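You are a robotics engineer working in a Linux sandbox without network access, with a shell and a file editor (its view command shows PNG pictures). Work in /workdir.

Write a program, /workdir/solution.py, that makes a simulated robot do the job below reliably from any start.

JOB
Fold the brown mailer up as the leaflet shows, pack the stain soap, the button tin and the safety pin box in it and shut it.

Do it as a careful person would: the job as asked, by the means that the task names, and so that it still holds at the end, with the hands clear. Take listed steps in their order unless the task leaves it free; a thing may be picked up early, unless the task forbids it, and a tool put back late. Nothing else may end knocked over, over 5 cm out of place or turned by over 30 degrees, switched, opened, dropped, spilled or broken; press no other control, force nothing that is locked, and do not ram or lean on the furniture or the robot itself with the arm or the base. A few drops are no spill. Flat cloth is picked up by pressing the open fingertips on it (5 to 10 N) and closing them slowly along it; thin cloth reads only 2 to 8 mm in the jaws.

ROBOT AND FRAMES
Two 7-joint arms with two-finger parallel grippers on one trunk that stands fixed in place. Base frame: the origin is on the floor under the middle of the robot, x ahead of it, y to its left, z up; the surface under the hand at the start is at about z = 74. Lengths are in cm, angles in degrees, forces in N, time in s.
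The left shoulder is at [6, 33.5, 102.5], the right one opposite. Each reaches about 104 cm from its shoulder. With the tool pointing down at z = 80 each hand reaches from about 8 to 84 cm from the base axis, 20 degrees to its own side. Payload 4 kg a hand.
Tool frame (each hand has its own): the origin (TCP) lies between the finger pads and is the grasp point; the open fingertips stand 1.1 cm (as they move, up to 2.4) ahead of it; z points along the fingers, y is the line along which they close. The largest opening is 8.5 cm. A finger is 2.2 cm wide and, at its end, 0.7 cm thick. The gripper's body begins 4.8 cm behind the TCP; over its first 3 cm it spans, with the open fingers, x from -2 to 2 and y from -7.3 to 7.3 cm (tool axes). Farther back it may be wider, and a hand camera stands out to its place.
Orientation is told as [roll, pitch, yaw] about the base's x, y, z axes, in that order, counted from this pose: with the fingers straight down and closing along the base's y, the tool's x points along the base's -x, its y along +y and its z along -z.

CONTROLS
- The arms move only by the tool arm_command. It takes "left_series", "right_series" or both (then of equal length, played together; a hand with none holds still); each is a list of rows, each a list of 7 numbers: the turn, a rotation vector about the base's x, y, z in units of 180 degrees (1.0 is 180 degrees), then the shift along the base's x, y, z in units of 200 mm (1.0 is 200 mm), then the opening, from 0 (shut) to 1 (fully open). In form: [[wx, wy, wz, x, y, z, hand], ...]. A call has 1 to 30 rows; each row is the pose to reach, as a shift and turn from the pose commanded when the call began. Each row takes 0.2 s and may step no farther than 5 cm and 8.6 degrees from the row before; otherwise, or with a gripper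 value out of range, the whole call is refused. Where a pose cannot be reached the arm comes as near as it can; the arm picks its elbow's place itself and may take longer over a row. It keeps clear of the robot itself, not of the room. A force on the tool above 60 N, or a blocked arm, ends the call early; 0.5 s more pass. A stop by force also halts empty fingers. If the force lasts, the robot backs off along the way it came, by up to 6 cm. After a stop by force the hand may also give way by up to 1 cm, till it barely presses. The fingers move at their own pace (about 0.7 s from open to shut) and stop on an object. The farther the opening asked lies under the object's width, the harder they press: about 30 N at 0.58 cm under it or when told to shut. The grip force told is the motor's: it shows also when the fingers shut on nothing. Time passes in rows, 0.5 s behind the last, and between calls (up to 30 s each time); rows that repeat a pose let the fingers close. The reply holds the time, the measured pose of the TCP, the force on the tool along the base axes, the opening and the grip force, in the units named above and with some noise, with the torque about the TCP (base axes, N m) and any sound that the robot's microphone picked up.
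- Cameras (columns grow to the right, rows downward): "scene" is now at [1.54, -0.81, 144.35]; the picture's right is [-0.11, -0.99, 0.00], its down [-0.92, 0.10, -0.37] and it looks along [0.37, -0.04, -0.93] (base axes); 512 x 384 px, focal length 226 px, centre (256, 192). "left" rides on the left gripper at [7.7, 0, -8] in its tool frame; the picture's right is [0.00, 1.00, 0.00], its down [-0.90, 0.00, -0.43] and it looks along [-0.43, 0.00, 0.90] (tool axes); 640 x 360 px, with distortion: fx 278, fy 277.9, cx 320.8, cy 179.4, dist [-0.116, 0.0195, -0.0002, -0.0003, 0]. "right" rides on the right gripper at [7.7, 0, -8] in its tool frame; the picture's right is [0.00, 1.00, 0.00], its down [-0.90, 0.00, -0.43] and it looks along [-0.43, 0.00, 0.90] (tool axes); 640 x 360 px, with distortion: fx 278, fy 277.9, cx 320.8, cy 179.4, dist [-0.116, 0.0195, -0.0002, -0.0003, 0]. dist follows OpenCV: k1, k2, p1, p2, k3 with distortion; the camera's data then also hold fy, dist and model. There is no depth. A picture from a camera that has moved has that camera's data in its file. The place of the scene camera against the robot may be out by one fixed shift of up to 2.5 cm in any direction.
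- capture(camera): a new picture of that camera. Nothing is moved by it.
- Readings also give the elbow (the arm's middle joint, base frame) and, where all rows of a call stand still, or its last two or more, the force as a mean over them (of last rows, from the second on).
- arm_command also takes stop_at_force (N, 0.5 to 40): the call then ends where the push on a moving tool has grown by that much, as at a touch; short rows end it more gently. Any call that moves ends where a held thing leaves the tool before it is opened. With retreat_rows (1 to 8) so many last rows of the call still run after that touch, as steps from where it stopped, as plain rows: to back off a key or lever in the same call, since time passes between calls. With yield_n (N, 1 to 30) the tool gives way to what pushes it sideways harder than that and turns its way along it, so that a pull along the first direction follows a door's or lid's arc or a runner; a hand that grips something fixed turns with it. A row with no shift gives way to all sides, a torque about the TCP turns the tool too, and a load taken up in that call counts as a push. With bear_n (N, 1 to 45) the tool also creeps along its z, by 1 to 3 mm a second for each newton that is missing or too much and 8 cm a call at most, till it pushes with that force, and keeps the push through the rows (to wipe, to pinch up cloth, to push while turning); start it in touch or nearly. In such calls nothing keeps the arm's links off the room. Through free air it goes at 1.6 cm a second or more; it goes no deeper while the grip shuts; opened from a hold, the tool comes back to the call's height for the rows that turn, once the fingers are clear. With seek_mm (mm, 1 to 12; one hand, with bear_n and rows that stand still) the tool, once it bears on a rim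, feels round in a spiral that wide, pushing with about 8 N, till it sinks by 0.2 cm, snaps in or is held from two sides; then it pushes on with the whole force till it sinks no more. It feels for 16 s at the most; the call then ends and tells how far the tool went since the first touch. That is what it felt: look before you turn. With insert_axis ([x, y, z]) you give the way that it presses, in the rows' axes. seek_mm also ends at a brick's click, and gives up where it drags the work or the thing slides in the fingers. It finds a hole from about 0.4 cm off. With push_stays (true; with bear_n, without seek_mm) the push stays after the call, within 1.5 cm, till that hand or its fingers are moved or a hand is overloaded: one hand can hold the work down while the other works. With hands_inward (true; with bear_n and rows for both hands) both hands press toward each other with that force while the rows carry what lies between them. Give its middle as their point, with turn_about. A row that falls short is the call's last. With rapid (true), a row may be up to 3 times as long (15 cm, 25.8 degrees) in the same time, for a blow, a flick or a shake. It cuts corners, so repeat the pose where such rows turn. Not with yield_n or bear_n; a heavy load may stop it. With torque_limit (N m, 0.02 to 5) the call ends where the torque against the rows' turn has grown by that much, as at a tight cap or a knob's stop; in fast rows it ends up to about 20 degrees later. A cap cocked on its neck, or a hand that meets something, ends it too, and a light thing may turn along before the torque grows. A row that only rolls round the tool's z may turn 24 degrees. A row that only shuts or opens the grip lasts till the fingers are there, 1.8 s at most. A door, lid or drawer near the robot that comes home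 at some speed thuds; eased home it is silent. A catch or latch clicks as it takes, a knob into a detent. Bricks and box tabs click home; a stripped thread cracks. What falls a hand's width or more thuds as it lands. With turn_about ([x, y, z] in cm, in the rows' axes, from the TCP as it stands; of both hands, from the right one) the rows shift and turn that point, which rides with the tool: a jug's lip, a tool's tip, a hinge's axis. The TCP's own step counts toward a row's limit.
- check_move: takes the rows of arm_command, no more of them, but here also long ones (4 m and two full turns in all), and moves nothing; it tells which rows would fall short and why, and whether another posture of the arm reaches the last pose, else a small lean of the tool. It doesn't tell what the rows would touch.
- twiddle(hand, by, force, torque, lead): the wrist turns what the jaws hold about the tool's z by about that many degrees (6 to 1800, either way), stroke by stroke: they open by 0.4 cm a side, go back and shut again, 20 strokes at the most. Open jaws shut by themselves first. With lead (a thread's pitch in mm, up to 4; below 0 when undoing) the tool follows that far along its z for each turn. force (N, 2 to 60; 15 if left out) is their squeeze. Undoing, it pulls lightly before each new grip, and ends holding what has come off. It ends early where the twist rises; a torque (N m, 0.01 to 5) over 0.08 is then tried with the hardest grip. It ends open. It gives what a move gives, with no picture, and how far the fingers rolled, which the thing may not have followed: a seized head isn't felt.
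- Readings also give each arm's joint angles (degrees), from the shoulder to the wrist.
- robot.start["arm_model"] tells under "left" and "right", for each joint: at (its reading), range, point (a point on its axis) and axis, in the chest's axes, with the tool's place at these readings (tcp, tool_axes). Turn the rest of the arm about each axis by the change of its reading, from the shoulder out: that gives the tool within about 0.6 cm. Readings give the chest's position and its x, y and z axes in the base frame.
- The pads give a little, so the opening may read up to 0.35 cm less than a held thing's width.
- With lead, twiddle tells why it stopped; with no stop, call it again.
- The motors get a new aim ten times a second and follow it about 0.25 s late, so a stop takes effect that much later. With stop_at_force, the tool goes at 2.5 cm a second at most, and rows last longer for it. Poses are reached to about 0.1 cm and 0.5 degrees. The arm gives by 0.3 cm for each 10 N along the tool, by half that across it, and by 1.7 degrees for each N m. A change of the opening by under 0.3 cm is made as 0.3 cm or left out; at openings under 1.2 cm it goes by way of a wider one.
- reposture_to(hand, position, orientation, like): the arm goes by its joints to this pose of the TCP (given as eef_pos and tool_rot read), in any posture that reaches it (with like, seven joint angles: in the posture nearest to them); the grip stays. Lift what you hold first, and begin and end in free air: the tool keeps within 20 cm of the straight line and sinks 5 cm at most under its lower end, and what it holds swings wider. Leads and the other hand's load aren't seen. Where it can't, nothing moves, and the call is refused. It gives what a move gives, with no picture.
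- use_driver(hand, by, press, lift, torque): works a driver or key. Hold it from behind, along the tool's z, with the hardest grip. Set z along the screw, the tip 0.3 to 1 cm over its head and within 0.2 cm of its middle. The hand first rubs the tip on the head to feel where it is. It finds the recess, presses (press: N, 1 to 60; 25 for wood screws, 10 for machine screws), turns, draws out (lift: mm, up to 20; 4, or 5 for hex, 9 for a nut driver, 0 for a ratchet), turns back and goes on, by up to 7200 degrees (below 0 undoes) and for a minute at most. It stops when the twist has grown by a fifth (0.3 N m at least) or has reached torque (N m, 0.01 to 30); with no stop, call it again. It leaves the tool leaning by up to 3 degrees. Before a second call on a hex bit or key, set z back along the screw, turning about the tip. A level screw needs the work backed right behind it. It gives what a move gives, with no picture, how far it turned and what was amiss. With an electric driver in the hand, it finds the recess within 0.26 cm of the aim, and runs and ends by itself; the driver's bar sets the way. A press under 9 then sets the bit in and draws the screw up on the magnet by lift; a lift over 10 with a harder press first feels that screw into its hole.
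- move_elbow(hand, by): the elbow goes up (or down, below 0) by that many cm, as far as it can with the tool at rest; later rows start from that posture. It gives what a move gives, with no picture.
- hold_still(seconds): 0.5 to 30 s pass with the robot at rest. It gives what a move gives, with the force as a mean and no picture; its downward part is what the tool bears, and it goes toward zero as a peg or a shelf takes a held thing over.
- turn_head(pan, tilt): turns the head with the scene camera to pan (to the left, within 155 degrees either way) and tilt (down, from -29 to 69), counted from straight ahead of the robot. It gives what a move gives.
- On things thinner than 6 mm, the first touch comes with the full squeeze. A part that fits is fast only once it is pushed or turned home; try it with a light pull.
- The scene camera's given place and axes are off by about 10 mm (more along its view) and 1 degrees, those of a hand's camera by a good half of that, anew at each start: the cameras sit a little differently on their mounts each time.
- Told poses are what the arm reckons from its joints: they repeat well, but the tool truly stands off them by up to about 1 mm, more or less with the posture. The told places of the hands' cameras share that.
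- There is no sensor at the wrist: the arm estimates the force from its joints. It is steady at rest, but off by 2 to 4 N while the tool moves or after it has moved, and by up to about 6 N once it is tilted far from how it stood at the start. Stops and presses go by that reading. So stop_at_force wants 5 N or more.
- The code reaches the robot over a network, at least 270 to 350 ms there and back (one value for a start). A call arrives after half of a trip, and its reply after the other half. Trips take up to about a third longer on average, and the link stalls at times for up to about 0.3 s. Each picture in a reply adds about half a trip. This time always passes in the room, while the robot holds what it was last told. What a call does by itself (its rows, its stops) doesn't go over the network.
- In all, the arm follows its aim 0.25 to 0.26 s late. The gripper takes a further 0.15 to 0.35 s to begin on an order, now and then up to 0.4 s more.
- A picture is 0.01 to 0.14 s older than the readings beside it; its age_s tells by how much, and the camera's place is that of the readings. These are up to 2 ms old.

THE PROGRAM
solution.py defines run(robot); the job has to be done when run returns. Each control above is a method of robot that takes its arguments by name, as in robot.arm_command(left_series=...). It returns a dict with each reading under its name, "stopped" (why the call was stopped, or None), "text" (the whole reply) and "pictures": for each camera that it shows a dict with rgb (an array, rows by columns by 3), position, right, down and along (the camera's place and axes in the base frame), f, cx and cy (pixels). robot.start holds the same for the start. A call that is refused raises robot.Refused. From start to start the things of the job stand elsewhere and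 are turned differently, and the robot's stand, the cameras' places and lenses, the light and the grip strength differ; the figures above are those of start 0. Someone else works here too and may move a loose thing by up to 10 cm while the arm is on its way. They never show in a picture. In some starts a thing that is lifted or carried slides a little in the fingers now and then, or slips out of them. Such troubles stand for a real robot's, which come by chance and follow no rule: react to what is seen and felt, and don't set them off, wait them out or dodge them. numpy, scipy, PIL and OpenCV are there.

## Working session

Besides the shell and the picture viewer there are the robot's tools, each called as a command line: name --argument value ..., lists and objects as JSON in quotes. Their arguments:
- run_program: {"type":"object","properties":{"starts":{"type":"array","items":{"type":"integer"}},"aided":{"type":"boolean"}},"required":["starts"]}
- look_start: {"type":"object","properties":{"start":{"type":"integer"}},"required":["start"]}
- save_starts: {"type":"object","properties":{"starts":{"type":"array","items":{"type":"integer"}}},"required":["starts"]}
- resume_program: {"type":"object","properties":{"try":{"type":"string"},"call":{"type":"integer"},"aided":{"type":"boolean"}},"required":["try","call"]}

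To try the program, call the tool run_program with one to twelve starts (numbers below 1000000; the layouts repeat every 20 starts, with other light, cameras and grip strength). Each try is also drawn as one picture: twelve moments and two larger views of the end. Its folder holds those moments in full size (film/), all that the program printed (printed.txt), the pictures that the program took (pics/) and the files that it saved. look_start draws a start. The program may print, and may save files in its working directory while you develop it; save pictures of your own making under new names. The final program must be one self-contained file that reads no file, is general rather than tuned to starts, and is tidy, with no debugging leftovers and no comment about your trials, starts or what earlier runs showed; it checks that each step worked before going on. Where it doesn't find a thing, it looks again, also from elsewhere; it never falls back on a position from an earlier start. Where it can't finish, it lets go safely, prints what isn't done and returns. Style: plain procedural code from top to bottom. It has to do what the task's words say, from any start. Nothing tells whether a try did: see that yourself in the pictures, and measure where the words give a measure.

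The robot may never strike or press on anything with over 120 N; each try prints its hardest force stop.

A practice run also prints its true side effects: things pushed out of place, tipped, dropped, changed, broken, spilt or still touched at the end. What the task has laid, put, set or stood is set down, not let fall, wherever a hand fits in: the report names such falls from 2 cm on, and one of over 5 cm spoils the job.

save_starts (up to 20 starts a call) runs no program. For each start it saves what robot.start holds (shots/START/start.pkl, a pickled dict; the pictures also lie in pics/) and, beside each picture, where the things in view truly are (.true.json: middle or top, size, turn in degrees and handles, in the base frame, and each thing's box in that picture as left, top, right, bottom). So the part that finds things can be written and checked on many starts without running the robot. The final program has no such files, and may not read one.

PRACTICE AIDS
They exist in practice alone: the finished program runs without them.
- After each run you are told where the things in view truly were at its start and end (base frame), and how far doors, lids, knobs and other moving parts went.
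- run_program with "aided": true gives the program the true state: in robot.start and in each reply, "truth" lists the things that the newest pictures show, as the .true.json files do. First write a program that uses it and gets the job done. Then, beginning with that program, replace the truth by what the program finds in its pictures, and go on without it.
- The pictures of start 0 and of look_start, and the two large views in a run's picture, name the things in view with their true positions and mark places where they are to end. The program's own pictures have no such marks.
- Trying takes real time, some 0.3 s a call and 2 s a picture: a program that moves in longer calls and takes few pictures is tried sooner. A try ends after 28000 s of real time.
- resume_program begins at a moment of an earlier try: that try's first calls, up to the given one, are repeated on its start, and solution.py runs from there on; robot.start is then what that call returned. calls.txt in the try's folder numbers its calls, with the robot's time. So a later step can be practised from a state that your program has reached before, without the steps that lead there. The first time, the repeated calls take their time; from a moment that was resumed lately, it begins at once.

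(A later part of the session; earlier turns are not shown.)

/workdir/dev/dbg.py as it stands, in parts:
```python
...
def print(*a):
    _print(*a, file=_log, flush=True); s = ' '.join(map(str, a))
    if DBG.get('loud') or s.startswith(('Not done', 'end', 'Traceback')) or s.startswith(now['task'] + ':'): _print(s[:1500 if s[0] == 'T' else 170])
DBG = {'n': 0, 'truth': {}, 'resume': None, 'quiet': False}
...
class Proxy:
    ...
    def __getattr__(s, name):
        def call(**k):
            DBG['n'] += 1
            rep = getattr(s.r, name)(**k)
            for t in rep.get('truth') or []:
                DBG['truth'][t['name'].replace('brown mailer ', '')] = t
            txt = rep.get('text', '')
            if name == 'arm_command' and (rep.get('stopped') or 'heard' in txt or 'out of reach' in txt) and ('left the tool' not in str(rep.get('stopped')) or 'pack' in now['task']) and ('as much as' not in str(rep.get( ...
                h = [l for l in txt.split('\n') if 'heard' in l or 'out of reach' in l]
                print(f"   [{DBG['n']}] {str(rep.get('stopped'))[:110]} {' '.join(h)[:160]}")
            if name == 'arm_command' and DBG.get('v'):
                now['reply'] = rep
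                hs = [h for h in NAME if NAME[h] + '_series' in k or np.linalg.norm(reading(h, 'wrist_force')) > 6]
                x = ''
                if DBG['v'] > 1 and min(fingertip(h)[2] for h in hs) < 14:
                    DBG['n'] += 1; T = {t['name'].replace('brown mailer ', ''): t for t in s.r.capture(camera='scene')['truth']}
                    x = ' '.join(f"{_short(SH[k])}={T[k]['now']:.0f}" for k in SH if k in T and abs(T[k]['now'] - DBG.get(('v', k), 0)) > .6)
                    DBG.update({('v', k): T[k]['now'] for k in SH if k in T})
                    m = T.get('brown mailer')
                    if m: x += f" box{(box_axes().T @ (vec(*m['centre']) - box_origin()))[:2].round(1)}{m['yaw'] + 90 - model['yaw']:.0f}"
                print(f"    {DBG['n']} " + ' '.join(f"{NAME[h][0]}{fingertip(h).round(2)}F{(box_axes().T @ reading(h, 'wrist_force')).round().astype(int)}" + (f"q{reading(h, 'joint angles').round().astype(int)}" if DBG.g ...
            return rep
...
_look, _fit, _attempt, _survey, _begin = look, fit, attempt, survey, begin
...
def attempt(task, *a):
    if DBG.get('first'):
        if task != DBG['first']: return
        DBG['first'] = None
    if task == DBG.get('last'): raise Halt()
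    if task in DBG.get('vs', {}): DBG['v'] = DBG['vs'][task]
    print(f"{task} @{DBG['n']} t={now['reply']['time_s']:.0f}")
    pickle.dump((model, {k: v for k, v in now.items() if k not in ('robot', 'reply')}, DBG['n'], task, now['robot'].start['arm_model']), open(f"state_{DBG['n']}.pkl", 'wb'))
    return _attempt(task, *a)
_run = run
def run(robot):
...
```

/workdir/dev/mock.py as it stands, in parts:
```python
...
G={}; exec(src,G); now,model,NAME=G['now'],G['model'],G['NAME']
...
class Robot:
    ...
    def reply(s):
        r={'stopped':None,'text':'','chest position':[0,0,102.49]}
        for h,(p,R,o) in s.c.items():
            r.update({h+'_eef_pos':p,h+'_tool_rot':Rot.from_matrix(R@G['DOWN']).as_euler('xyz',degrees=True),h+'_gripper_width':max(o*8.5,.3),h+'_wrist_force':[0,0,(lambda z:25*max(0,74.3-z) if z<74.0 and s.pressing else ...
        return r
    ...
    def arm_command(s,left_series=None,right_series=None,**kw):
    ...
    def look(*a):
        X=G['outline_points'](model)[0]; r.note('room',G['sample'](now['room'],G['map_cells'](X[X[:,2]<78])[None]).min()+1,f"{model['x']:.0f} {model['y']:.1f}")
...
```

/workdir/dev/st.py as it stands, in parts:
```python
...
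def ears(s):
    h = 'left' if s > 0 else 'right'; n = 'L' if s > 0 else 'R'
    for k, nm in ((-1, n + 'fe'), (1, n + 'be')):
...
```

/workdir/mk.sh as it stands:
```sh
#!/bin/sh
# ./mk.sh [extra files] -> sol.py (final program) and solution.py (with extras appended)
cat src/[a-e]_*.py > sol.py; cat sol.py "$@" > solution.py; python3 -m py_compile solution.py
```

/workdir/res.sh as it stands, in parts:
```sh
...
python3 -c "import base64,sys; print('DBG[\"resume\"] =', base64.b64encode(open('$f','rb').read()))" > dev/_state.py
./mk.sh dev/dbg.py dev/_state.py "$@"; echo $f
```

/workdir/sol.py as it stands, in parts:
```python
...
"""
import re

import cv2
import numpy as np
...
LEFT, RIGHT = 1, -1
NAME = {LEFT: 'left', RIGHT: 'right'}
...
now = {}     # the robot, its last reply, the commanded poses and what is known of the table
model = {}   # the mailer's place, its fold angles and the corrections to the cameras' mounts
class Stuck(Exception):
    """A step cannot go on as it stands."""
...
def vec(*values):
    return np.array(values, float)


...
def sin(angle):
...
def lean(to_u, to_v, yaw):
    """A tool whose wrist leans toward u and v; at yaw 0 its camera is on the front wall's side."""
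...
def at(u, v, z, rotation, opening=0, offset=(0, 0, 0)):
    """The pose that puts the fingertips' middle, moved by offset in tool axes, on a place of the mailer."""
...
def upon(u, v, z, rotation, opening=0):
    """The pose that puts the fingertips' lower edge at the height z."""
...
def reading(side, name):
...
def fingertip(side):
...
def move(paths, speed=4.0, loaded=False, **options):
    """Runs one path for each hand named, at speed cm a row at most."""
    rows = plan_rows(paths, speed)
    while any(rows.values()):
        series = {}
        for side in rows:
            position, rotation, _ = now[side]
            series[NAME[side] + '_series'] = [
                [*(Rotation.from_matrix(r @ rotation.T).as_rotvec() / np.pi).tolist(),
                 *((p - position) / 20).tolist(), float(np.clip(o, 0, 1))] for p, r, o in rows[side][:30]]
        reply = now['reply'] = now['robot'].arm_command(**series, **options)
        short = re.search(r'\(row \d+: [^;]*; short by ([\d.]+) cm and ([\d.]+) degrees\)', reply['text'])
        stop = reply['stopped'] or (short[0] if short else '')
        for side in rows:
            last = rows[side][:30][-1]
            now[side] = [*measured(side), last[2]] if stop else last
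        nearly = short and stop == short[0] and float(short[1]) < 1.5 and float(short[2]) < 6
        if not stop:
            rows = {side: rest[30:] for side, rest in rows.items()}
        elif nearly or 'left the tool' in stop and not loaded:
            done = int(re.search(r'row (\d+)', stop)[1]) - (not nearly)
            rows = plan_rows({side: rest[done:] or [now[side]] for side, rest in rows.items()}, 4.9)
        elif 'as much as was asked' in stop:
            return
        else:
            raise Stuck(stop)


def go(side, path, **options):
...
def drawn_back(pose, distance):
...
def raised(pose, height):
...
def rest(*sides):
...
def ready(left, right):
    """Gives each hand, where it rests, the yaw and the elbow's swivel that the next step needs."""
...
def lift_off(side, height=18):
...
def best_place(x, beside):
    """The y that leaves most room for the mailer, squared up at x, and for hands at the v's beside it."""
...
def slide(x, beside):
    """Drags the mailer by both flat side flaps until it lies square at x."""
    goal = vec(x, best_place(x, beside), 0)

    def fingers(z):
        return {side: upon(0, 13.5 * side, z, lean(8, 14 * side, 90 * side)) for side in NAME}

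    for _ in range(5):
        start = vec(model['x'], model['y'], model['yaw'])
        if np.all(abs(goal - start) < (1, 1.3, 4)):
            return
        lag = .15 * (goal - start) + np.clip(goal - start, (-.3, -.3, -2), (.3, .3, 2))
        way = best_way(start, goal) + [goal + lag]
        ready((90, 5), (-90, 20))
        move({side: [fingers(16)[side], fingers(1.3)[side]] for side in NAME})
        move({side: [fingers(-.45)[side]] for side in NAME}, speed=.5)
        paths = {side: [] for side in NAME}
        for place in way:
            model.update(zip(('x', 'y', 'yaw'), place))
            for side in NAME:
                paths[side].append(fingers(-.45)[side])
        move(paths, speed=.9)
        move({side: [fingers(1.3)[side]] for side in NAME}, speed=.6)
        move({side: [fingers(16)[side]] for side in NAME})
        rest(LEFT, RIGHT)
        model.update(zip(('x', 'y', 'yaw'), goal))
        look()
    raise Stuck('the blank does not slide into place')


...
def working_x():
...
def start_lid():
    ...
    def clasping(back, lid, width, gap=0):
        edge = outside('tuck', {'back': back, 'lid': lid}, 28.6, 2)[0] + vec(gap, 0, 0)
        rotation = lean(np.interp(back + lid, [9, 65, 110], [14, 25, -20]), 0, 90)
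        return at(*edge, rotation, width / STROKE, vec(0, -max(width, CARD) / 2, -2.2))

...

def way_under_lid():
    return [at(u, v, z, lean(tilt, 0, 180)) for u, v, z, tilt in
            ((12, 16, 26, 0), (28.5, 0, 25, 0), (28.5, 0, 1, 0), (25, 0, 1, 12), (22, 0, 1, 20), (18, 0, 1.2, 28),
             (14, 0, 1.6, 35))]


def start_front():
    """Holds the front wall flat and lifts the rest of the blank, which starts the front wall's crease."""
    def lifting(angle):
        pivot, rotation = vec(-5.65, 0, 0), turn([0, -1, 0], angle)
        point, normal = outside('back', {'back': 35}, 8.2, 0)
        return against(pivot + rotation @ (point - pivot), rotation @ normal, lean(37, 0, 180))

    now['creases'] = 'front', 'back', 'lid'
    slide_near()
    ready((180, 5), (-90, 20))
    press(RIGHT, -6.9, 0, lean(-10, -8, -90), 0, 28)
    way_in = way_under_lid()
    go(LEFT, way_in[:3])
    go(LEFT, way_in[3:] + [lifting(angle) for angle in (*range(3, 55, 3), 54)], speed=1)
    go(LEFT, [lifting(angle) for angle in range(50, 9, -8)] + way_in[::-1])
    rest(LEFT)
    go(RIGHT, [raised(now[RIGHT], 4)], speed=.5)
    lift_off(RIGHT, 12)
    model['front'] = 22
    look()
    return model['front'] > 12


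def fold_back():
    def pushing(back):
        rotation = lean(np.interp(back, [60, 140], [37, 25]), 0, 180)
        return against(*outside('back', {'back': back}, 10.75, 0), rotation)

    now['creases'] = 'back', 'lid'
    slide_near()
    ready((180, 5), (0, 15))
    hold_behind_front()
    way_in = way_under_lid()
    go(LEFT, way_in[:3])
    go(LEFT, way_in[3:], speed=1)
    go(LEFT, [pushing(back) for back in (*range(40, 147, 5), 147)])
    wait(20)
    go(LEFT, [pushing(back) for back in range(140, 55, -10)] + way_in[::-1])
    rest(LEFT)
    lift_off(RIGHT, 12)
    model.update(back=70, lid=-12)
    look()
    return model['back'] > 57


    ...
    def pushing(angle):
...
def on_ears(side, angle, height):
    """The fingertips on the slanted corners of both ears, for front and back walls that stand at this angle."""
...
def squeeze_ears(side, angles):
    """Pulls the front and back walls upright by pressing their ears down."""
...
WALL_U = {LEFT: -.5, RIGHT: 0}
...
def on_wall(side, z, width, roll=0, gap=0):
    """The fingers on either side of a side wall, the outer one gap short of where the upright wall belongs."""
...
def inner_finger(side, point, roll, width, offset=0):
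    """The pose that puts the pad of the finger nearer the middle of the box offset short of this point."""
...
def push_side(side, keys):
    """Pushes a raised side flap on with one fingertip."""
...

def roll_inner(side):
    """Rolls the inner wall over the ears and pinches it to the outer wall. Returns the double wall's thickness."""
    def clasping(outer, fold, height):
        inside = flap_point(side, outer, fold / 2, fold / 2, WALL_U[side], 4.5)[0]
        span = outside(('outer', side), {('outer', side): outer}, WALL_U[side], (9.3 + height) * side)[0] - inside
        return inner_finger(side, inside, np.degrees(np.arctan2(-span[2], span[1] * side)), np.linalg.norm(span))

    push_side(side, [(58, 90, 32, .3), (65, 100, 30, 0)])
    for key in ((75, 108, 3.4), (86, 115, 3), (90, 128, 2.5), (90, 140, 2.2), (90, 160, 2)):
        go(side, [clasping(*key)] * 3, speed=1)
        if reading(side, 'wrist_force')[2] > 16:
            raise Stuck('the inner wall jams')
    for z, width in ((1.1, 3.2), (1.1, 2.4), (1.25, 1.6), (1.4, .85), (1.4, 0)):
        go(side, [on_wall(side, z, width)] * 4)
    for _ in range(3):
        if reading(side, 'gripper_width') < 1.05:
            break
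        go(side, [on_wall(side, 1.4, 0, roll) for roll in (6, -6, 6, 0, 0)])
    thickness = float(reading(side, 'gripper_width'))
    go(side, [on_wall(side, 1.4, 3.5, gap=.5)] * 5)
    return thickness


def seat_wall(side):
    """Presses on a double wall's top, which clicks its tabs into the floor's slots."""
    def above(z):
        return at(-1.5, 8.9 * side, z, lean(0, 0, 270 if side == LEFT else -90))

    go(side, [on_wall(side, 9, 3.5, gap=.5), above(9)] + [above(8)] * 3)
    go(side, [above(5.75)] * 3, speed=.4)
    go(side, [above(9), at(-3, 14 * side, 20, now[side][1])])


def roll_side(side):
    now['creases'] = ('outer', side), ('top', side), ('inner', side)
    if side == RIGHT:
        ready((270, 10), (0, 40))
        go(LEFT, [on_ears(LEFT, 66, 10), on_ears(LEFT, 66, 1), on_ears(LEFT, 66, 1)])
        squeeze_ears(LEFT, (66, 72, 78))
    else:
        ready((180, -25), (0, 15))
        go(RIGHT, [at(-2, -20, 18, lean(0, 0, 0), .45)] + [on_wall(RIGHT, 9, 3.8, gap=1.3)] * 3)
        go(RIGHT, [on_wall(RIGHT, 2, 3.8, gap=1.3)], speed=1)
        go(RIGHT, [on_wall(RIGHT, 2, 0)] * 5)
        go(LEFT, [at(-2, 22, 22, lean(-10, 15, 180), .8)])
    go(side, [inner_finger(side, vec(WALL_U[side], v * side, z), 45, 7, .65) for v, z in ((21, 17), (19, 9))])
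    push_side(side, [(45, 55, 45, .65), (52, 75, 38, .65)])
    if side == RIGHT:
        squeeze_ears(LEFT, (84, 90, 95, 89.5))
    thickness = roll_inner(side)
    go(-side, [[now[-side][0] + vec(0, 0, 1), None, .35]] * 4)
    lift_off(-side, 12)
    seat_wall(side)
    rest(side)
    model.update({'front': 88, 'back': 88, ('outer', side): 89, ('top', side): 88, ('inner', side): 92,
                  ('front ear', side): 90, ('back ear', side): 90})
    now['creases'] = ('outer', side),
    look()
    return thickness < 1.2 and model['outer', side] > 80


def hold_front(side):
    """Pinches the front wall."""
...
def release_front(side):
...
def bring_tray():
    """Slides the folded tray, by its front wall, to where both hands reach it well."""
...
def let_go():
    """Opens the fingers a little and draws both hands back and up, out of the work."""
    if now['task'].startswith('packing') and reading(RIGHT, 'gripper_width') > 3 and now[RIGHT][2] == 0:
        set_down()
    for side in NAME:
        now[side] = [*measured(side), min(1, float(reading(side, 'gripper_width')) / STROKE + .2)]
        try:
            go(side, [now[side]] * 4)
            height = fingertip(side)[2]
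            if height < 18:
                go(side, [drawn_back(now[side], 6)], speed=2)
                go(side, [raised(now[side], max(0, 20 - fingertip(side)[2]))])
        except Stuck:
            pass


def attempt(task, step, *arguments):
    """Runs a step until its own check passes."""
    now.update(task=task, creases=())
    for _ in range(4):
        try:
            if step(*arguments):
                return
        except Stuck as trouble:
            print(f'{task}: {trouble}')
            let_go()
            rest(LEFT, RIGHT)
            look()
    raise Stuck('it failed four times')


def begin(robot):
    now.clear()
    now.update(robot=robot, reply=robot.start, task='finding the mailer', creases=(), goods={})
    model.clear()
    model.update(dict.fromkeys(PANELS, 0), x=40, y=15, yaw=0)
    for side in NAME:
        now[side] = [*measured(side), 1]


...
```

resume_program --try "079_start30" --call 313 --aided true

```text
start 30: the program ran to its end; ended at 781 s after 27 calls; force stops 0; side effects: none; picture: runs/082_start30/film.png
truly, at the start (base frame, cm): brown mailer middle [43.7, 26.6, 74.1], turned -122.0 degrees; stain soap middle [48.4, -17.3, 75.7], turned 22.0 degrees; brown mailer inside top [44.0, 26.4, 74.3], turned -122.0 degrees; button tin middle [51.1, -25.9, 75.7], turned 18.0 degrees; safety pin box middle [45.8, -9.3, 75.7], turned 13.0 degrees; brown mailer back wall middle [51.2, 22.0, 74.1], turned to -0.0 degrees (shut 90.0, open 0.0); brown mailer left outer wall middle [50.2, 37.3, 74.1], turned to -0.0 degrees (shut 90.0, open 0.0); brown mailer front wall middle [36.2, 31.2, 74.1], turned to 0.0 degrees (shut 90.0, open 0.0); brown mailer left back ear middle [57.1, 31.9, 74.1],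 turned to 0.0 degrees (shut 90.0, open 0.0); brown mailer left front ear middle [42.3, 41.0, 74.1], turned to -0.0 degrees (shut 90.0, open 0.0); brown mailer left wall top middle [52.1, 40.2, 74.1], turned to 0.0 degrees (shut 90.0, open 0.0); goods board middle [48.4, -17.3, 74.4], turned 18.0 degrees; brown mailer right outer wall middle [37.1, 16.0, 74.1], turned to -0.0 degrees (shut 90.0, open 0.0); brown mailer right back ear middle [45.0, 12.3, 74.1], turned to 0.0 degrees (shut 90.0, open 0.0); brown mailer left inner wall middle [53.9, 43.2, 74.1], turned to 0.0 degrees (shut 90.0, open 0.0); brown mailer lid middle [58.5, 17.5, 74.1], turned to -0.0 degrees (shut 90.0, open 0.0)
truly, at the end (base frame, cm): brown mailer middle [43.4, 24.0, 74.1], turned -90.0 degrees; brown mailer inside top [43.8, 24.0, 74.3], turned -90.0 degrees; safety pin box middle [45.8, -9.3, 75.7], turned 13.0 degrees; brown mailer right wall top middle [43.4, 14.9, 80.5], turned to 79.6 degrees (shut 90.0, open 0.0); brown mailer right inner wall middle [43.4, 15.3, 77.5], turned to 99.7 degrees (shut 90.0, open 0.0); brown mailer right outer wall middle [43.4, 14.6, 77.3], turned to 89.6 degrees (shut 90.0, open 0.0); brown mailer right front ear middle [40.1, 15.0, 77.3], turned to 89.5 degrees (shut 90.0, open 0.0); brown mailer right lid wing middle [50.7, 13.4, 85.8], turned to 0.0 degrees (shut 90.0, open 0.0); brown mailer right back ear middle [46.7, 14.9, 77.3], turned to 89.5 degrees (shut 90.0, open 0.0); brown mailer lid middle [50.8, 23.9, 85.8], turned to -12.1 degrees (shut 90.0, open 0.0); brown mailer front wall middle [37.6, 24.0, 77.3], turned to 87.3 degrees (shut 90.0, open 0.0); brown mailer back wall middle [49.2, 24.0, 77.3], turned to 87.2 degrees (shut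 90.0, open 0.0); brown mailer left inner wall middle [43.4, 39.5, 81.4], turned to 1.2 degrees (shut 90.0, open 0.0); brown mailer tuck flap middle [52.9, 23.9, 93.8], turned to 0.9 degrees (shut 90.0, open 0.0); brown mailer left lid wing middle [50.8, 34.5, 85.8], turned to -0.1 degrees (shut 90.0, open 0.0); brown mailer left wall top middle [43.4, 38.5, 78.1], turned to 37.1 degrees (shut 90.0, open 0.0)
truly, parts that move: brown mailer back wall turns from 90 (shut) to 0 (open) degrees: -0 at the start, -0 to 91.3 on the way, 87.2 at the end; brown mailer left outer wall turns from 90 (shut) to 0 (open) degrees: -0 at the start, -0 to 35.3 on the way, 35.3 at the end; brown mailer front wall turns from 90 (shut) to 0 (open) degrees: 0 at the start, 0 to 87.3 on the way, 87.3 at the end; brown mailer left back ear turns from 90 (shut) to 0 (open) degrees: 0 at the start, 0 to 86.8 on the way, 85.4 at the end; brown mailer left front ear turns from 90 (shut) to 0 (open) degrees: -0 at the start, -0 to 87.9 on the way, 87.4 at the end; brown mailer left wall top turns from 90 (shut) to 0 (open) degrees: 0 at the start, 0 to 37.4 on the way, 37.1 at the end; brown mailer right outer wall turns from 90 (shut) to 0 (open) degrees: -0 at the start, -0 to 90.4 on the way, 89.6 at the end; brown mailer right back ear turns from 90 (shut) to 0 (open) degrees: 0 at the start, 0 to 89.5 on the way, 89.5 at the end
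begin r[-0.01 -8.22  1.42]F[1 0 2] F=87.0 B=91.3 ro=89.9 rt=69.3 ri=109.5 box[-0.  0.]-0
pinch r[ 0.01 -8.96  1.4 ]F[1 1 0] F=86.7 B=91.3 ro=90.0 rt=69.6 ri=110.4 box[-0.1  0. ]-0
open r[-0.01 -8.16  1.46]F[1 1 0] F=83.0 B=83.0 ro=88.4 rt=69.7 ri=87.5 box[-0.1 -0.1]-0
wiggle r[-0.05 -8.94  1.47]F[0 2 4] F=82.8 B=82.5 ro=89.9 rt=70.3 ri=109.8 box[-0.  0.]-0
open r[ 0.02 -8.17  1.41]F[1 1 0] F=82.7 B=82.5 ro=89.9 rt=71.5 ri=107.5 box[0.2 0.4]-0
u4.2 r[ 4.2  -5.44  5.03]F[-1  2  0] F=82.7 B=82.5 ro=89.9 rt=71.5 ri=107.5 box[0.2 0.4]-0
u4.5 r[ 4.48 -5.48  5.01]F[-1  2  0] F=82.7 B=82.5 ro=89.9 rt=71.5 ri=107.5 box[0.2 0.4]-0
u4.8 r[ 4.81 -5.5   5.01]F[-2  2  0] F=82.7 B=82.5 ro=89.9 rt=71.5 ri=107.5 box[0.2 0.4]-0
u5.1 r[ 5.09 -5.52  5.  ]F[-2  3  0] F=82.7 B=82.5 ro=89.9 rt=71.5 ri=107.5 box[0.2 0.4]-0
off r[ 1.96 -5.48  8.97]F[0 1 3] F=82.7 B=82.5 ro=89.9 rt=71.5 ri=107.5 box[0.2 0.4]-0
seat r[-1.51 -8.78  6.68]F[-3 -2 16] F=83.1 B=83.0 ro=90.4 rt=79.0 ri=100.2 box[0.2 0.5]-0
   [311] None heard: click, click
off r[-1.5  -8.86  8.96]F[-1  1 -2] F=87.3 B=87.2 ro=89.6 rt=79.6 ri=99.7 box[0.2 0.5]-0
```

```bash
cd /workdir && cat > /tmp/p1.py <<'EOF'
from dev.ed import *
sub(A, """        reply = now['reply'] = now['robot'].arm_command(**series, **options)
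""", """        reply = now['reply'] = now['robot'].arm_command(**series, **options)
        now['clicks'] += reply['text'].count('click')
""")
sub(C, """    def fingers(z):
        return {side: upon(0, 13.5 * side, z, lean(8, 14 * side, 90 * side)) for side in NAME}
""", """    def finger(side, z):
        ahead = model['x'] - 13.5 * side * sin(model['yaw'])
        return upon(0, 13.5 * side, z, lean(np.interp(ahead, [20, 30], [30, 8]), 14 * side, 90 * side))
""")
sub(C, "[fingers(16)[side], fingers(1.3)[side]]", "[finger(side, 16), finger(side, 1.3)]")
sub(C, "move({side: [fingers(-.45)[side]]", "move({side: [finger(side, -.45)]")
sub(C, "append(fingers(-.45)[side])", "append(finger(side, -.45))")
sub(C, "[fingers(1.3)[side]]", "[finger(side, 1.3)]")
sub(C, "[fingers(16)[side]]", "[finger(side, 16)]")
sub(C, "[9, 65, 110], [14, 25, -20]", "[9, 65, 110], [12, 22, -20]")
fn(C, 'way_under_lid', '''def way_under_lid():
    """The fingertips come down behind the lid and slide in under it, while the wrist keeps off the room's wall."""
    keys = (12, 16, 26, 0), (28.5, 0, 25, 0), (28.5, 0, 1, 0), (25, 0, 1, 10), (22, 0, 1, 16), (18, 0, 1.2, 24), (14, 0, 1.6, 32)
    return [at(u, v, z, lean(tilt, 0, 180)) for u, v, z, tilt in keys]
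''')
sub(C, """    go(LEFT, [lifting(angle) for angle in range(50, 9, -8)] + way_in[::-1])
""", """    go(LEFT, [lifting(angle) for angle in range(50, 9, -8)] + way_in[:1:-1], speed=2)
    go(LEFT, way_in[1::-1])
""")
sub(C, """    go(LEFT, [pushing(back) for back in range(140, 55, -10)] + way_in[::-1])
""", """    go(LEFT, [pushing(back) for back in range(140, 55, -10)] + way_in[:1:-1], speed=2)
    go(LEFT, way_in[1::-1])
""")
sub(C, '''    """Rolls the inner wall over the ears and pinches it to the outer wall. Returns the double wall's thickness."""''', '''    """Rolls the inner wall over the ears."""''')
sub(C, """            raise Stuck('the inner wall jams')
""", '''            raise Stuck('the inner wall jams')


def pinch_wall(side):
    """Pinches the inner wall to the outer one, which brings its tabs over the floor's slots."""
''')
sub(C, """    thickness = float(reading(side, 'gripper_width'))
    go(side, [on_wall(side, 1.4, 3.5, gap=.5)] * 5)
    return thickness
""", """    go(side, [on_wall(side, 1.4, 3.5, gap=.5)] * 5)
""")
fn(C, 'seat_wall', '''def seat_wall(side):
    """Presses on a double wall's top until both tabs have clicked home, pinching it anew between presses."""
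    def above(z):
        return at(-1.5, 8.9 * side, z, lean(0, 0, 270 if side == LEFT else -90))

    for attempts in range(3):
        if attempts:
            go(side, [on_wall(side, 9, 5, gap=.9)] * 3 + [on_wall(side, 1.4, 5, gap=.9)], speed=2)
            pinch_wall(side)
        go(side, [on_wall(side, 9, 3.5, gap=.5), above(9)] + [above(8)] * 3)
        go(side, [above(5.75)] * 3, speed=.4)
        go(side, [above(9)] * 3)
        if now['clicks'] >= 2:
            break
    go(side, [at(-3, 14 * side, 20, now[side][1])])
''')
sub(C, """    thickness = roll_inner(side)
""", """    roll_inner(side)
    if side == RIGHT:
        squeeze_ears(LEFT, (87,))
    pinch_wall(side)
""")
sub(C, "return thickness < 1.2 and model['outer', side] > 80", "return now['clicks'] >= 2 and model['outer', side] > 80")
sub(E, "now.update(task=task, creases=())", "now.update(task=task, creases=(), clicks=0)")
sub(E, "creases=(), goods={})", "creases=(), clicks=0, goods={})")
sub(E, """        try:
            go(side, [now[side]] * 4)
            height = fingertip(side)[2]
            if height < 18:
                go(side, [drawn_back(now[side], 6)], speed=2)
                go(side, [raised(now[side], max(0, 20 - fingertip(side)[2]))])
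        except Stuck:
            pass
""", """        with suppress(Stuck):
            go(side, [now[side]] * 4 + [drawn_back(now[side], 6 * (fingertip(side)[2] < 18))], speed=2)
        with suppress(Stuck):
            go(side, [raised(now[side], max(0, 20 - fingertip(side)[2]))])
""")
sub(A, "import re\n", "import re\nfrom contextlib import suppress\n")
EOF
python3 /tmp/p1.py 2>&1 || PYTHONPATH=. python3 /tmp/p1.py; ./mk.sh; sed -n 1,200p dev/mock_more.py; cat dev/mock.py | head -120
```

```text
_P={n:np.array([*T[n]['centre'][:2],74.9,T[n]['yaw']]) for n in G['GOODS']}
def _spot(name,view): now['goods'][name]=_P[name].copy(); return _P[name].copy(),None
_put=G['set_down']
def _p():
    t=G['fingertip'](-1); _put(); n=now['task'][12:]; _P[n]=np.r_[G['box_origin']()+G['box_axes']()@[t[0],t[1],.3],model['yaw']+(90 if t[0]<-8 else 0)]
_nudge=G['nudge']
def _n(c,side):
    _nudge(c,side); n=now['task'][12:]; _P[n][:3]+=G['box_axes']()@[0,side*(7.2-(c[:,1]*side).max()),0]
_go=G['go']
def _g(side,path,**k):
    if 'stop_at_force' in k: path=[G['drawn_back'](path[-1],1 if k['stop_at_force']>8 else .5)]
    _go(side,path,**k)
_bg,_wp=G['best_grasp'],G['way_to_porch']
def _b(name,p):
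    import time; t=time.process_time(); x=_bg(name,p); r.note('grasp',x[0]+.5,f'{x[1]:.0f} w{x[2]} cpu{time.process_time()-t:.1f}'); return x
def _w(name,lane):
    import time; t=time.process_time(); x=_wp(name,lane); t=time.process_time()-t
    tr=np.array(G['through']([p[0] for p in x],8)); r.note('way',G['path_room'](x)+.6,f'cpu{t:.1f}'); r.note('over',G['goods_room'](name,tr).min()-1); return x
G.update(spot_good=_spot,fit_good=lambda n,s,p,*a:(p,0),carry=lambda w,p,**k:_g(-1,p,**k),set_down=_p,nudge=_n,go=_g,best_grasp=_b,way_to_porch=_w)

_press=G['press']
def _pr(*a):
    r.pressing=True; _press(*a); r.pressing=False
G['press']=_pr
import os,sys,pickle,re,numpy as np,cv2,collections
from scipy.spatial.transform import Rotation as Rot
sys.path.insert(0,'/workdir')
from dev.kin import fkj,track
np.set_printoptions(precision=1,suppress=True,linewidth=200)
L=pickle.load(open('/workdir/dev/lay.pkl','rb'))
src=open('/workdir/sol.py').read()
G={}; exec(src,G); now,model,NAME=G['now'],G['model'],G['NAME']
G0=dict(G)
def boxd(Q,lo,hi):
    d=np.maximum(np.array(lo)-Q,Q-np.array(hi)); return np.linalg.norm(np.maximum(d,0),axis=1)+np.minimum(d.max(1),0)
def hand_pts(o):
    w=o*4.25; s=2.37-G['finger_length'](o); ky=np.interp(o,[0,.5,1],[6.3,6.8,7]); ks=np.interp(o,[0,.5,1],[8.7,10,11.2]); P=[]
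    for a in(1,-1):
        for b in(1,-1):
            P+=[(a*1.05,b*(w+.65),s),(a*1.25,b*(w+3.05),s+4.9),(a*1.9,b*ky,ks)]
            P+=[(9.7,a*1.7,12.35+b*1.65),(-5.5,a*2.5,12.5+b*1.85),(7.8,a*4.7,17.7+b*1.7)]
    P+=[(4.7*np.cos(t),4.7*np.sin(t),z) for t in np.arange(8)*np.pi/4 for z in(17,22,27,33)]
    P=np.array(P); P[:,2]=2.37-P[:,2]; return P
def hand_d(X,p,R,o,fingers=True):
    Q=(X-p)@R; Q[:,2]=2.37-Q[:,2]; w=o*4.25; r=np.hypot(Q[:,0],Q[:,1]); ky=np.interp(o,[0,.5,1],[6.3,6.8,7]); ks=np.interp(o,[0,.5,1],[8.7,10,11.2])
    cyl=lambda rad,a,b:(lambda d:np.linalg.norm(np.maximum(d,0),axis=1)+np.minimum(d.max(1),0))(np.c_[r-rad,np.maximum(a-Q[:,2],Q[:,2]-b)])
    D={'knuckle':boxd(Q,(-1.9,-ky,ks-.8),(1.9,ky,ks+1)),'body':cyl(3.8,10.4,16),'cam':boxd(Q,(3,-1.7,10.7),(9.7,1.7,14)),'box':boxd(Q,(-5.5,-2.5,10.7),(-3,2.5,14.4)),'bar':boxd(Q,(3,-4.7,16),(7.8,4.7,19.5)),'wrist':cyl(4.7,16,36)}
    if fingers: D['finger']=boxd(Q,(-1.25,-w-3,3.5),(1.25,w+3,7.5))
    k=min(D,key=lambda k:D[k].min()); return D[k].min(),k,D[k].argmin()
class Robot:
    class Refused(Exception): pass
    def __init__(s,n):
        s.start=pickle.load(open(f'/workdir/shots/{n}/start.pkl','rb')); s.l=L[n]; s.rows=0; s.calls=0
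        s.q={h:np.array(s.start[h+'_joint angles']) for h in NAME.values()}
        s.c={h:[np.array(s.start[h+'_eef_pos']),Rot.from_euler('xyz',s.start[h+'_tool_rot'],degrees=True).as_matrix()@G['DOWN'],1] for h in s.q}
        s.P={h:fkj(h,s.q[h])[2] for h in s.q}; s.w=collections.defaultdict(dict); s.cloud=None; s.pressing=False
    def note(s,k,v,info=''):
        d=s.w[now['task']]
        if k not in d or v<d[k][0]: d[k]=(v,info)
    def reply(s):
        r={'stopped':None,'text':'','chest position':[0,0,102.49]}
        for h,(p,R,o) in s.c.items():
            r.update({h+'_eef_pos':p,h+'_tool_rot':Rot.from_matrix(R@G['DOWN']).as_euler('xyz',degrees=True),h+'_gripper_width':max(o*8.5,.3),h+'_wrist_force':[0,0,(lambda z:25*max(0,74.3-z) if z<74.0 and s.pressing else 0)((p+R[:,2]*G['finger_length'](o))[2])],h+'_joint angles':s.q[h],h+'_gripper_force':0})
        return r
    def check(s,h):
        q=s.q[h]; P=s.P[h]; p,R,o=s.c[h]; E,Y=s.l['E'],s.l['Yr']; H=h[0].upper()
        t=G['box_axes']().T@(p+R[:,2]*2.3-G['box_origin']()); i=f"tip{t.round(0)} q{q.round(0)}"
        s.note(H+'q7',(175-abs(q[6]))/2,i); s.note(H+'q6lo',q[5]/3,i); s.note(H+'q6hi',(117-q[5])/2,i); s.note(H+'q4',min(145-q[3],q[3]-15)/1.5,i); s.note(H+'q2',(126-abs(q[1]))/2,i); s.note(H+'q135',(175-abs(q[[0,2,4]]).max())/2,i)
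        s.note(H+'ik',3 if np.linalg.norm(fkj(h,q)[0]-p)<.3 else -9,i)
        X=hand_pts(o)@R.T+p; A=np.vstack([np.linspace(P[3],P[5],6)]); 
        def room(X):
            lf=np.maximum((E+35.3+np.clip(X[:,2]-74,0,28)*.43-X[:,0])*.92,np.maximum(Y+73-X[:,1],X[:,2]-102))
            g=s.l['T']; b=g.get('goods board') or dict(centre=g['stain soap']['centre'],yaw=g['button tin']['yaw'])
            Q=(X-[*b['centre'][:2],74])@G['turn']([0,0,1],b['yaw'])
            return {'leaflet':lf,'basket':np.maximum(Y+96-X[:,1],X[:,2]-84),'backwall':E+52-X[:,0],'leftwall':Y+121-X[:,1],'rightwall':X[:,1]-Y+34,'shelf':np.maximum(148-X[:,2],E+17-X[:,0]),
                    **({'board':np.minimum(boxd(Q,(-7,-14,0),(7,14,.9)),boxd(Q,(-3.3,-11.5,0),(3.3,11.5,2.6)))+1} if 'pack' not in now['task'] else {})}
        for k,d in room(X).items(): s.note(H+k,d.min(),i)
        for k,d in room(A).items(): s.note(H+'arm'+k,d.min()-6.5,i)
        s.note(H+'armtable',A[:,2].min()-74-6.5,i)
        g='left' if h=='right' else 'right'
        d,k,_=hand_d(X,*s.c[g]); s.note('hands',d,H+' to '+k+' '+i)
        B=np.linspace(s.P[g][3],s.P[g][5],6); s.note('arms',np.linalg.norm(A[:,None]-B,axis=2).min()-11,i); s.note('armhand',np.linalg.norm(X[:,None]-B,axis=2).min()-5.5,H+i)
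        U=np.linspace(s.P[g][1],s.P[g][3],12); A2=np.vstack([np.linspace(P[3],P[5],12),np.linspace(P[5],p-R[:,2]*14,6)]); s.note('upper',np.linalg.norm(A2[:,None]-U,axis=2).min()-11,H+i); s.note('upperhand',np.linalg.norm(X[:,None]-U,axis=2).min()-5.5,H+i)
        key=tuple(model.values())
        if s.cloud is None or s.cloud[0]!=key: s.cloud=key,G['outline_points'](model)[0],[n for n in G['PANELS'] for _ in G['SAMPLES'][n][0]]
        d,k,j=hand_d(s.cloud[1],p,R,o,False); s.note(H+'card',d+1.5,f'{k}-{s.cloud[2][j]} '+i)
    def arm_command(s,left_series=None,right_series=None,**kw):
        ser={h:x for h,x in(('left',left_series),('right',right_series)) if x}; c0={h:list(s.c[h]) for h in ser}; s.calls+=1
        assert len({len(x) for x in ser.values()})==1
        for k in range(len(next(iter(ser.values())))):
            s.rows+=1
            for h,x in ser.items():
                r=np.array(x[k]); p=c0[h][0]+r[3:6]*20; R=Rot.from_rotvec(r[:3]*np.pi).as_matrix()@c0[h][1]
                assert np.linalg.norm(p-s.c[h][0])<5 and np.degrees(Rot.from_matrix(R@s.c[h][1].T).magnitude())<8.6
                s.c[h]=[p,R,r[6]]; s.q[h],s.P[h]=track(h,s.q[h],p,R)
            if k%2 or k==len(x)-1:
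                for h in ser: s.check(h)
        return s.reply()
    def reposture_to(s,hand,position,orientation,like):
        s.note(hand[0].upper()+'swing',(75-abs(np.array(like)-s.q[hand]).max())/5,f'{s.q[hand].round()}->{np.round(like)}')
        keep=s.c[hand]; q0=s.q[hand].copy(); task=now['task']; now['task']=task[:14]+' SWING'
        for t in(.25,.5,.75):
            s.q[hand]=q0+(np.array(like)-q0)*t; p,R,s.P[hand]=fkj(hand,s.q[hand])[:3]; s.c[hand]=[p,R,keep[2]]; s.check(hand); s.note(hand[0].upper()+'excursion',10-np.linalg.norm(p-keep[0]),f'{p-keep[0]}')
        s.c[hand]=keep; now['task']=task
        s.q[hand],s.P[hand]=track(hand,like,*s.c[hand][:2]); s.check(hand); return s.reply()
    def hold_still(s,seconds): return s.reply()
    def move_elbow(s,**k): return s.reply()
def trial(n):
    G.update(G0); r=Robot(n); l=L[n]; T=l['T']; b=T['brown mailer']
    def find_blank(v): model.update(x=b['centre'][0],y=b['centre'][1],yaw=b['yaw']+90)
    def map_table(v):
        X,Y=np.meshgrid(G['MAP_X']-l['E'],G['MAP_Y']-l['Yr'],indexing='ij'); g=T.get('goods board') or dict(centre=T['stain soap']['centre'],yaw=T['button tin']['yaw'])
        Q=np.stack([X+l['E']-g['centre'][0],Y+l['Yr']-g['centre'][1],X*0],2)@G['turn']([0,0,1],g['yaw'])
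        free=(X<50)&(Y>0)&(Y<96)&~((X>35)&(Y>73))&~((abs(Q[...,0])<7)&(abs(Q[...,1])<14))
        now['edge']=l['E']; now['room']=cv2.distanceTransform(free.astype(np.uint8),cv2.DIST_L2,5)/2
    def look(*a):
        X=G['outline_points'](model)[0]; r.note('room',G['sample'](now['room'],G['map_cells'](X[X[:,2]<78])[None]).min()+1,f"{model['x']:.0f} {model['y']:.1f}")
    def feel_edge(side,rotation,crease,outward,radius):
        beside=lambda d,z:G['at'](*(crease+outward*(d+1.05)),z,rotation)
        G['go'](side,[beside(radius+.9,14),beside(radius+.9,0)])
        return lambda a,b,d=0:beside((radius-b)*G['cos'](a),max(0,(radius-b)*G['sin'](a)-d))
    G.update(find_blank=find_blank,map_table=map_table,look=look,feel_edge=feel_edge,take_view=lambda s:None,prepare=lambda *a:None,fit=lambda *a:(dict(model),1),locate=lambda *a:True)
    exec(open('/workdir/dev/mock_more.py').read(),dict(G=G,r=r,T=T,np=np,now=now,model=model))
    if os.environ.get('FROM'):
        def steps():
            S=G0['steps'](); i=[k for k,t in enumerate(S) if t[0].startswith(os.environ['FROM'])][0]
            model.update(dict.fromkeys(G['PANELS'],90),lid=-12,tuck=72,floor=0,yaw=0,x=min(43,now['edge']+20)); model['wing',1]=model['wing',-1]=82
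            model['y']=G['best_place'](model['x'],(-14,30)); G['rest'](1,-1); G['ready']((125,-5),(-270,15)); r.w.clear(); return S[i:]
        G['steps']=steps
    if os.environ.get('TO'):
        G['steps']=lambda S=G['steps']:(lambda s:s[:[k for k,t in enumerate(s) if t[0].startswith(os.environ['TO'])][0]+1])(S())
    G['run'](r); return n,dict(r.w),r.rows,r.calls
if __name__=='__main__':
    from multiprocessing import Pool
    ns=[int(a) for a in sys.argv[2:]] or range(20); res=Pool(2).map(trial,ns); print('rows',res[0][2:])
    for task in max((r[1] for r in res),key=len):
        if not re.search(sys.argv[1],task): continue
        bad=collections.defaultdict(list)
        for n,w,_,_ in res:
            for k,(v,i) in w.get(task,{}).items():
                if v<float(os.environ.get("TH",2)) and re.search(os.environ.get("K",""),k): bad[k].append((round(v,1),n,i))
        for k,b in bad.items(): b.sort(); print(f'{task[:22]:22} {k} {b[0][0]} #{b[0][1]} x{len(b)} {re.sub(r"[.] *| +"," ",b[0][2])}')
```

```bash
cd /workdir && cat > /tmp/p2.py <<'EOF'
from dev.ed import *
fn(C, 'bring_tray', '''def bring_tray():
    """Slides the folded tray, by its front wall, to where both hands reach it well."""
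    def in_place():
        return np.all(abs(goal - vec(model['x'], model['y'], model['yaw'])) < (2.5, 2.5, 5))

    goal = vec(working_x(), best_place(working_x(), (-14, 30)), 0)
    if not in_place():
        ready((270, 10), (-240, 10))
        hold_front(LEFT)
        model.update(zip(('x', 'y', 'yaw'), goal))
        go(LEFT, [at(-5.75, 4, 3.2, lean(0, 8, 270))], speed=1)
        release_front(LEFT)
        look()
    return in_place()
''')
EOF
PYTHONPATH=. python3 /tmp/p2.py; ./mk.sh; cat >> dev/mock_more.py <<'EOF'
_seat=G['seat_wall']
def _s(side):
    _seat(side); now['clicks']=2
G['seat_wall']=_s
EOF
export OMP_NUM_THREADS=1; TO='rolling the left' TH=1.5 python3 dev/mock.py 'lifting|creasing|back wall|rolling' 2>&1 | cut -c1-150
```

```text
rows (2477, 251)
lifting the lid        Lswing 0.6 #16 x1 [ 18 10 34 114 -7 58 140 ]->[-43 13 -38 112 9 58 121 ]
creasing the front wal Lcard -1.4 #0 x20 wrist-tuck tip[8 0 2 ] q[ 14 58 -13 78 -3 79 -23 ]
folding the back wall  Lcard -0.4 #0 x20 wrist-tuck tip[7 0 5 ] q[ 14 51 -14 87 -3 73 -24 ]
rolling the right wall Rq6lo 0.6 #19 x5 tip[ 0 -16 6 ] q[-21 59 -56 124 50 2 119 ]
rolling the right wall Rcard 0.6 #0 x20 knuckle-('inner', -1) tip[ 0 -8 2 ] q[ 24 52 -39 92 38 44 103 ]
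rolling the left wall  Lq6lo -21.0 #6 x16 tip[ 0 22 20 ] q[ -54 24 -42 100 -163 -63 137 ]
rolling the left wall  Lq4 -0.1 #19 x5 tip[-0 7 3 ] q[ 34 38 50 145 -99 48 98 ]
rolling the left wall  Lq135 -0.9 #19 x9 tip[-3 14 20 ] q[ -15 7 -23 116 -177 -57 81 ]
rolling the left wall  Lcard 0.6 #0 x20 knuckle-('inner', 1) tip[-0 7 4 ] q[ 24 39 47 143 -94 55 100 ]
rolling the left wall  Lswing -12.1 #19 x20 [-56 19 -60 111 19 60 -13 ]->[ 49 20 75 114 -22 62 36 ]
```

```bash
cd /workdir && python3 - <<'EOF'
s=open('dev/mock_more.py').read()
s=s.replace("    _seat(side); now['clicks']=2","    import os\n    if not os.environ.get('SEAT'): now['clicks']=2\n    _seat(side); now['clicks']=2")
open('dev/mock_more.py','w').write(s)
EOF
export OMP_NUM_THREADS=1; TO='moving' TH=1.5 python3 dev/mock.py 'rolling the l|moving' 2>&1 | cut -c1-150; sed -n '/^rolling the left/,/^bending the tuck/p' runs/079_start21/log.txt | tail -22 | cut -c1-120
```

```text
rows (2231, 218)
rolling the left wall  Lq4 -0.1 #19 x5 tip[-0 7 3 ] q[ 34 38 50 145 -99 48 98 ]
rolling the left wall  Lcard 0.6 #0 x20 knuckle-('inner', 1) tip[-0 7 4 ] q[ 24 39 47 143 -94 55 100 ]
rolling the left wall  Lswing -12.1 #19 x20 [-56 19 -60 111 19 60 -13 ]->[ 49 20 75 114 -22 62 36 ]
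moving the tray        Lswing -11.0 #19 x17 [ 54 33 93 114 -35 71 -38 ]->[-40 13 -37 111 9 58 -92 ]
    334 l[-0.57  8.64  1.23]F[ 1  0 -1] 
    335 l[-0.54  9.04  1.38]F[0 0 0] 
    336 l[-0.56  9.03  1.36]F[0 0 0] 
    337 l[-0.5   8.23  1.26]F[1 0 0] 
    338 r[-0.02 -9.04  2.98]F[ 1 -1  0] 
    339 r[-0.04 -9.01 15.11]F[0 0 0] 
    340 r[ -0.05 -22.    19.78]F[ 2 -1  1] 
    341 l[-1.51  8.95  8.13]F[ 1 -1 -1] 
    342 l[-1.47  8.9   6.58]F[-3 -1 22] 
    343 l[-2.98 14.09 20.01]F[ 1 -2  0] 
    344 l[ 0.04 22.06 19.72]F[0 0 0] 
  [346] 43.0 18.6 -0.3 err 0.19 0.19 -0.3 sh0.92 lbe=90 lo=90 lt=91 li=88 rfe=90 | B91 lfe90 lbe90 lo90 lt88 li92 ro88
moving the tray @346 t=813
    347 l[ 0.05 22.09 21.03]F[ 1  0 -1] r[  0.02 -21.98  20.93]F[2 0 0] 
    350 l[-5.69  4.17  4.41]F[ 1  0 -1] 
    351 l[-5.68  4.    3.21]F[1 0 0] 
    352 l[-5.74  4.05  3.18]F[ 0  1 -1] 
    353 l[-5.73  4.05  3.19]F[0 0 0] 
    354 l[-5.74  5.7  15.17]F[ 1  0 -2] 
    355 l[ 0.03 22.04 19.77]F[ 0 -1  0] 
  [357] 43.1 9.7 -0.3 err 0.20 -0.24 -0.3 sh0.90 L=-14 | F89 lo86 ro93
bending the tuck @357 t=839
```

```bash
cd /workdir && cat > /tmp/p3.py <<'EOF'
from dev.ed import *
fn(C, 'seat_wall', '''def seat_wall(side):
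    """Presses on a double wall's top, which clicks its tabs into the floor's slots."""
    def above(z):
        return at(-1.5, 8.9 * side, z, lean(0, 0, 270 if side == LEFT else -90))

    go(side, [on_wall(side, 9, 3.5, gap=.5), above(9)] + [above(8)] * 3)
    go(side, [above(5.75)] * 3, speed=.4)
    go(side, [above(9), at(-3, 14 * side, 20, now[side][1])])
''')
fn(C, 'roll_side', '''def double_wall(side):
    """Turns a raised side flap into a double wall, while the other hand keeps the front and back walls upright."""
    if side == RIGHT:
        go(LEFT, [on_ears(LEFT, 66, 10), on_ears(LEFT, 66, 1), on_ears(LEFT, 66, 1)])
        squeeze_ears(LEFT, (66, 72, 78))
    else:
        go(RIGHT, [at(-2, -20, 18, lean(0, 0, 0), .45)] + [on_wall(RIGHT, 9, 3.8, gap=1.3)] * 3)
        go(RIGHT, [on_wall(RIGHT, 2, 3.8, gap=1.3)], speed=1)
        go(RIGHT, [on_wall(RIGHT, 2, 0)] * 5)
        go(LEFT, [at(-2, 22, 22, lean(-10, 15, 180), .8)])
    go(side, [inner_finger(side, vec(WALL_U[side], v * side, z), 45, 7, .65) for v, z in ((21, 17), (19, 9))])
    push_side(side, [(45, 55, 45, .65), (52, 75, 38, .65)])
    if side == RIGHT:
        squeeze_ears(LEFT, (84, 90, 95, 89.5))
    roll_inner(side)
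    if side == RIGHT:
        squeeze_ears(LEFT, (87,))
    pinch_wall(side)
    go(-side, [[now[-side][0] + vec(0, 0, 1), None, .35]] * 4)
    lift_off(-side, 12)


def roll_side(side):
    """Makes a side wall and locks it. One that stands but has not clicked is pinched and pressed anew."""
    now['creases'] = ('outer', side), ('top', side), ('inner', side)
    ready(*(((180, -25), (0, 15)) if side == LEFT else ((270, 10), (0, 40))))
    if model['outer', side] < 80:
        double_wall(side)
    else:
        go(side, [on_wall(side, 20, 5, gap=6), on_wall(side, 9, 5, gap=.9)])
        go(side, [on_wall(side, 1.4, 5, gap=.9)], speed=1)
        pinch_wall(side)
    seat_wall(side)
    rest(side)
    model.update({'front': 88, 'back': 88, ('outer', side): 89, ('top', side): 88, ('inner', side): 92,
                  ('front ear', side): 90, ('back ear', side): 90})
    now['creases'] = ('outer', side),
    look()
    return now['clicks'] >= 2 and model['outer', side] > 80
''')
EOF
PYTHONPATH=. python3 /tmp/p3.py; ./mk.sh; python3 - <<'EOF'
s=open('dev/mock_more.py').read()
s=s[:s.index("_seat=G")]+'''_seat=G['seat_wall']
def _s(side):
    import os
    _seat(side); now['clicks']+=1 if os.environ.get('SEAT') else 2
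G['seat_wall']=_s
'''
open('dev/mock_more.py','w').write(s)
EOF
export OMP_NUM_THREADS=1; SEAT=1 TO='moving' TH=1.5 python3 dev/mock.py 'rolling|moving' 2>&1 | cut -c1-150
```

```text
rows (2473, 242)
rolling the right wall Rq6lo 0.6 #19 x5 tip[ 0 -16 6 ] q[-21 59 -56 124 50 2 119 ]
rolling the right wall Rcard 0.6 #0 x20 knuckle-('inner', -1) tip[ 0 -8 2 ] q[ 24 52 -39 92 38 44 103 ]
rolling the left wall  Lq6lo -20.8 #6 x18 tip[ 0 22 20 ] q[ -51 23 -38 100 -165 -62 139 ]
rolling the left wall  Lq4 -0.1 #19 x5 tip[-0 7 3 ] q[ 34 38 50 145 -99 48 98 ]
rolling the left wall  Lcard 0.6 #0 x20 knuckle-('inner', 1) tip[-0 7 4 ] q[ 24 39 47 143 -94 55 100 ]
rolling the left wall  Lswing -12.1 #19 x20 [-56 19 -60 111 19 60 -13 ]->[ 49 20 75 114 -22 62 36 ]
moving the tray        Lswing -20.7 #6 x17 [ -45 21 -28 100 -169 -62 103 ]->[-42 20 -25 101 9 61 -75 ]
moving the tray        Lq6lo -20.8 #6 x1 tip[ 0 22 20 ] q[ -51 22 -37 100 -165 -62 137 ]
moving the tra SWING   Lq6lo -10.3 #6 x1 tip[16 38 29 ] q[ -44 21 -27 100 -124 -31 59 ]
moving the tra SWING   Lexcursion -21.6 #6 x1 [26 4 6 6 16 1]
```

```bash
cd /workdir && cat > /tmp/p4.py <<'EOF'
from dev.ed import *
sub(C, """    if model['outer', side] < 80:
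        double_wall(side)""", """    if side == LEFT or model['outer', side] < 80:
        double_wall(side)""")
EOF
PYTHONPATH=. python3 /tmp/p4.py; ./mk.sh; export OMP_NUM_THREADS=1; SEAT=1 TO='moving' TH=1.5 python3 dev/mock.py 'rolling|moving' 2>&1 | cut -c1-150
cat > dev/x.py <<'EOF'
DBG.update(vs={'lifting the lid': 1, 'folding the front wall': 0, 'raising the right wall': 1, 'packing the stain soap': 0, 'shutting the lid': 1})
EOF
python3 - <<'EOF'
s=open('dev/dbg.py').read()
s=s.replace("""if name == 'arm_command' and (rep.get('stopped') or 'heard' in txt""","""if 'heard' in txt or name == 'arm_command' and (rep.get('stopped') or 'heard' in txt""")
s=s.replace("""s.startswith(now['task'] + ':')""","""s.startswith(now['task'] + ':') or s.startswith('RETRY')""")
s=s.replace("""    return _attempt(task, *a)
""","""    def step(*b):
        ok = a[0](*b)
        if not ok: print(f"RETRY {task} @{DBG['n']}")
        return ok
    return _attempt(task, step, *a[1:])
""")
open('dev/dbg.py','w').write(s)
EOF
./mk.sh dev/dbg.py dev/x.py
```

```text
rows (2531, 255)
rolling the right wall Rq6lo 0.6 #19 x5 tip[ 0 -16 6 ] q[-21 59 -56 124 50 2 119 ]
rolling the right wall Rcard 0.6 #0 x20 knuckle-('inner', -1) tip[ 0 -8 2 ] q[ 24 52 -39 92 38 44 103 ]
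rolling the left wall  Lq4 -0.1 #19 x5 tip[-0 7 3 ] q[ 34 38 50 145 -99 48 98 ]
rolling the left wall  Lcard 0.6 #0 x20 knuckle-('inner', 1) tip[-0 7 4 ] q[ 24 39 47 143 -94 55 100 ]
rolling the left wall  Lswing -12.1 #19 x20 [-56 19 -60 111 19 60 -13 ]->[ 49 20 75 114 -22 62 36 ]
moving the tray        Lswing -11.0 #19 x17 [ 54 33 93 114 -35 71 -38 ]->[-40 13 -37 111 9 58 -92 ]
```

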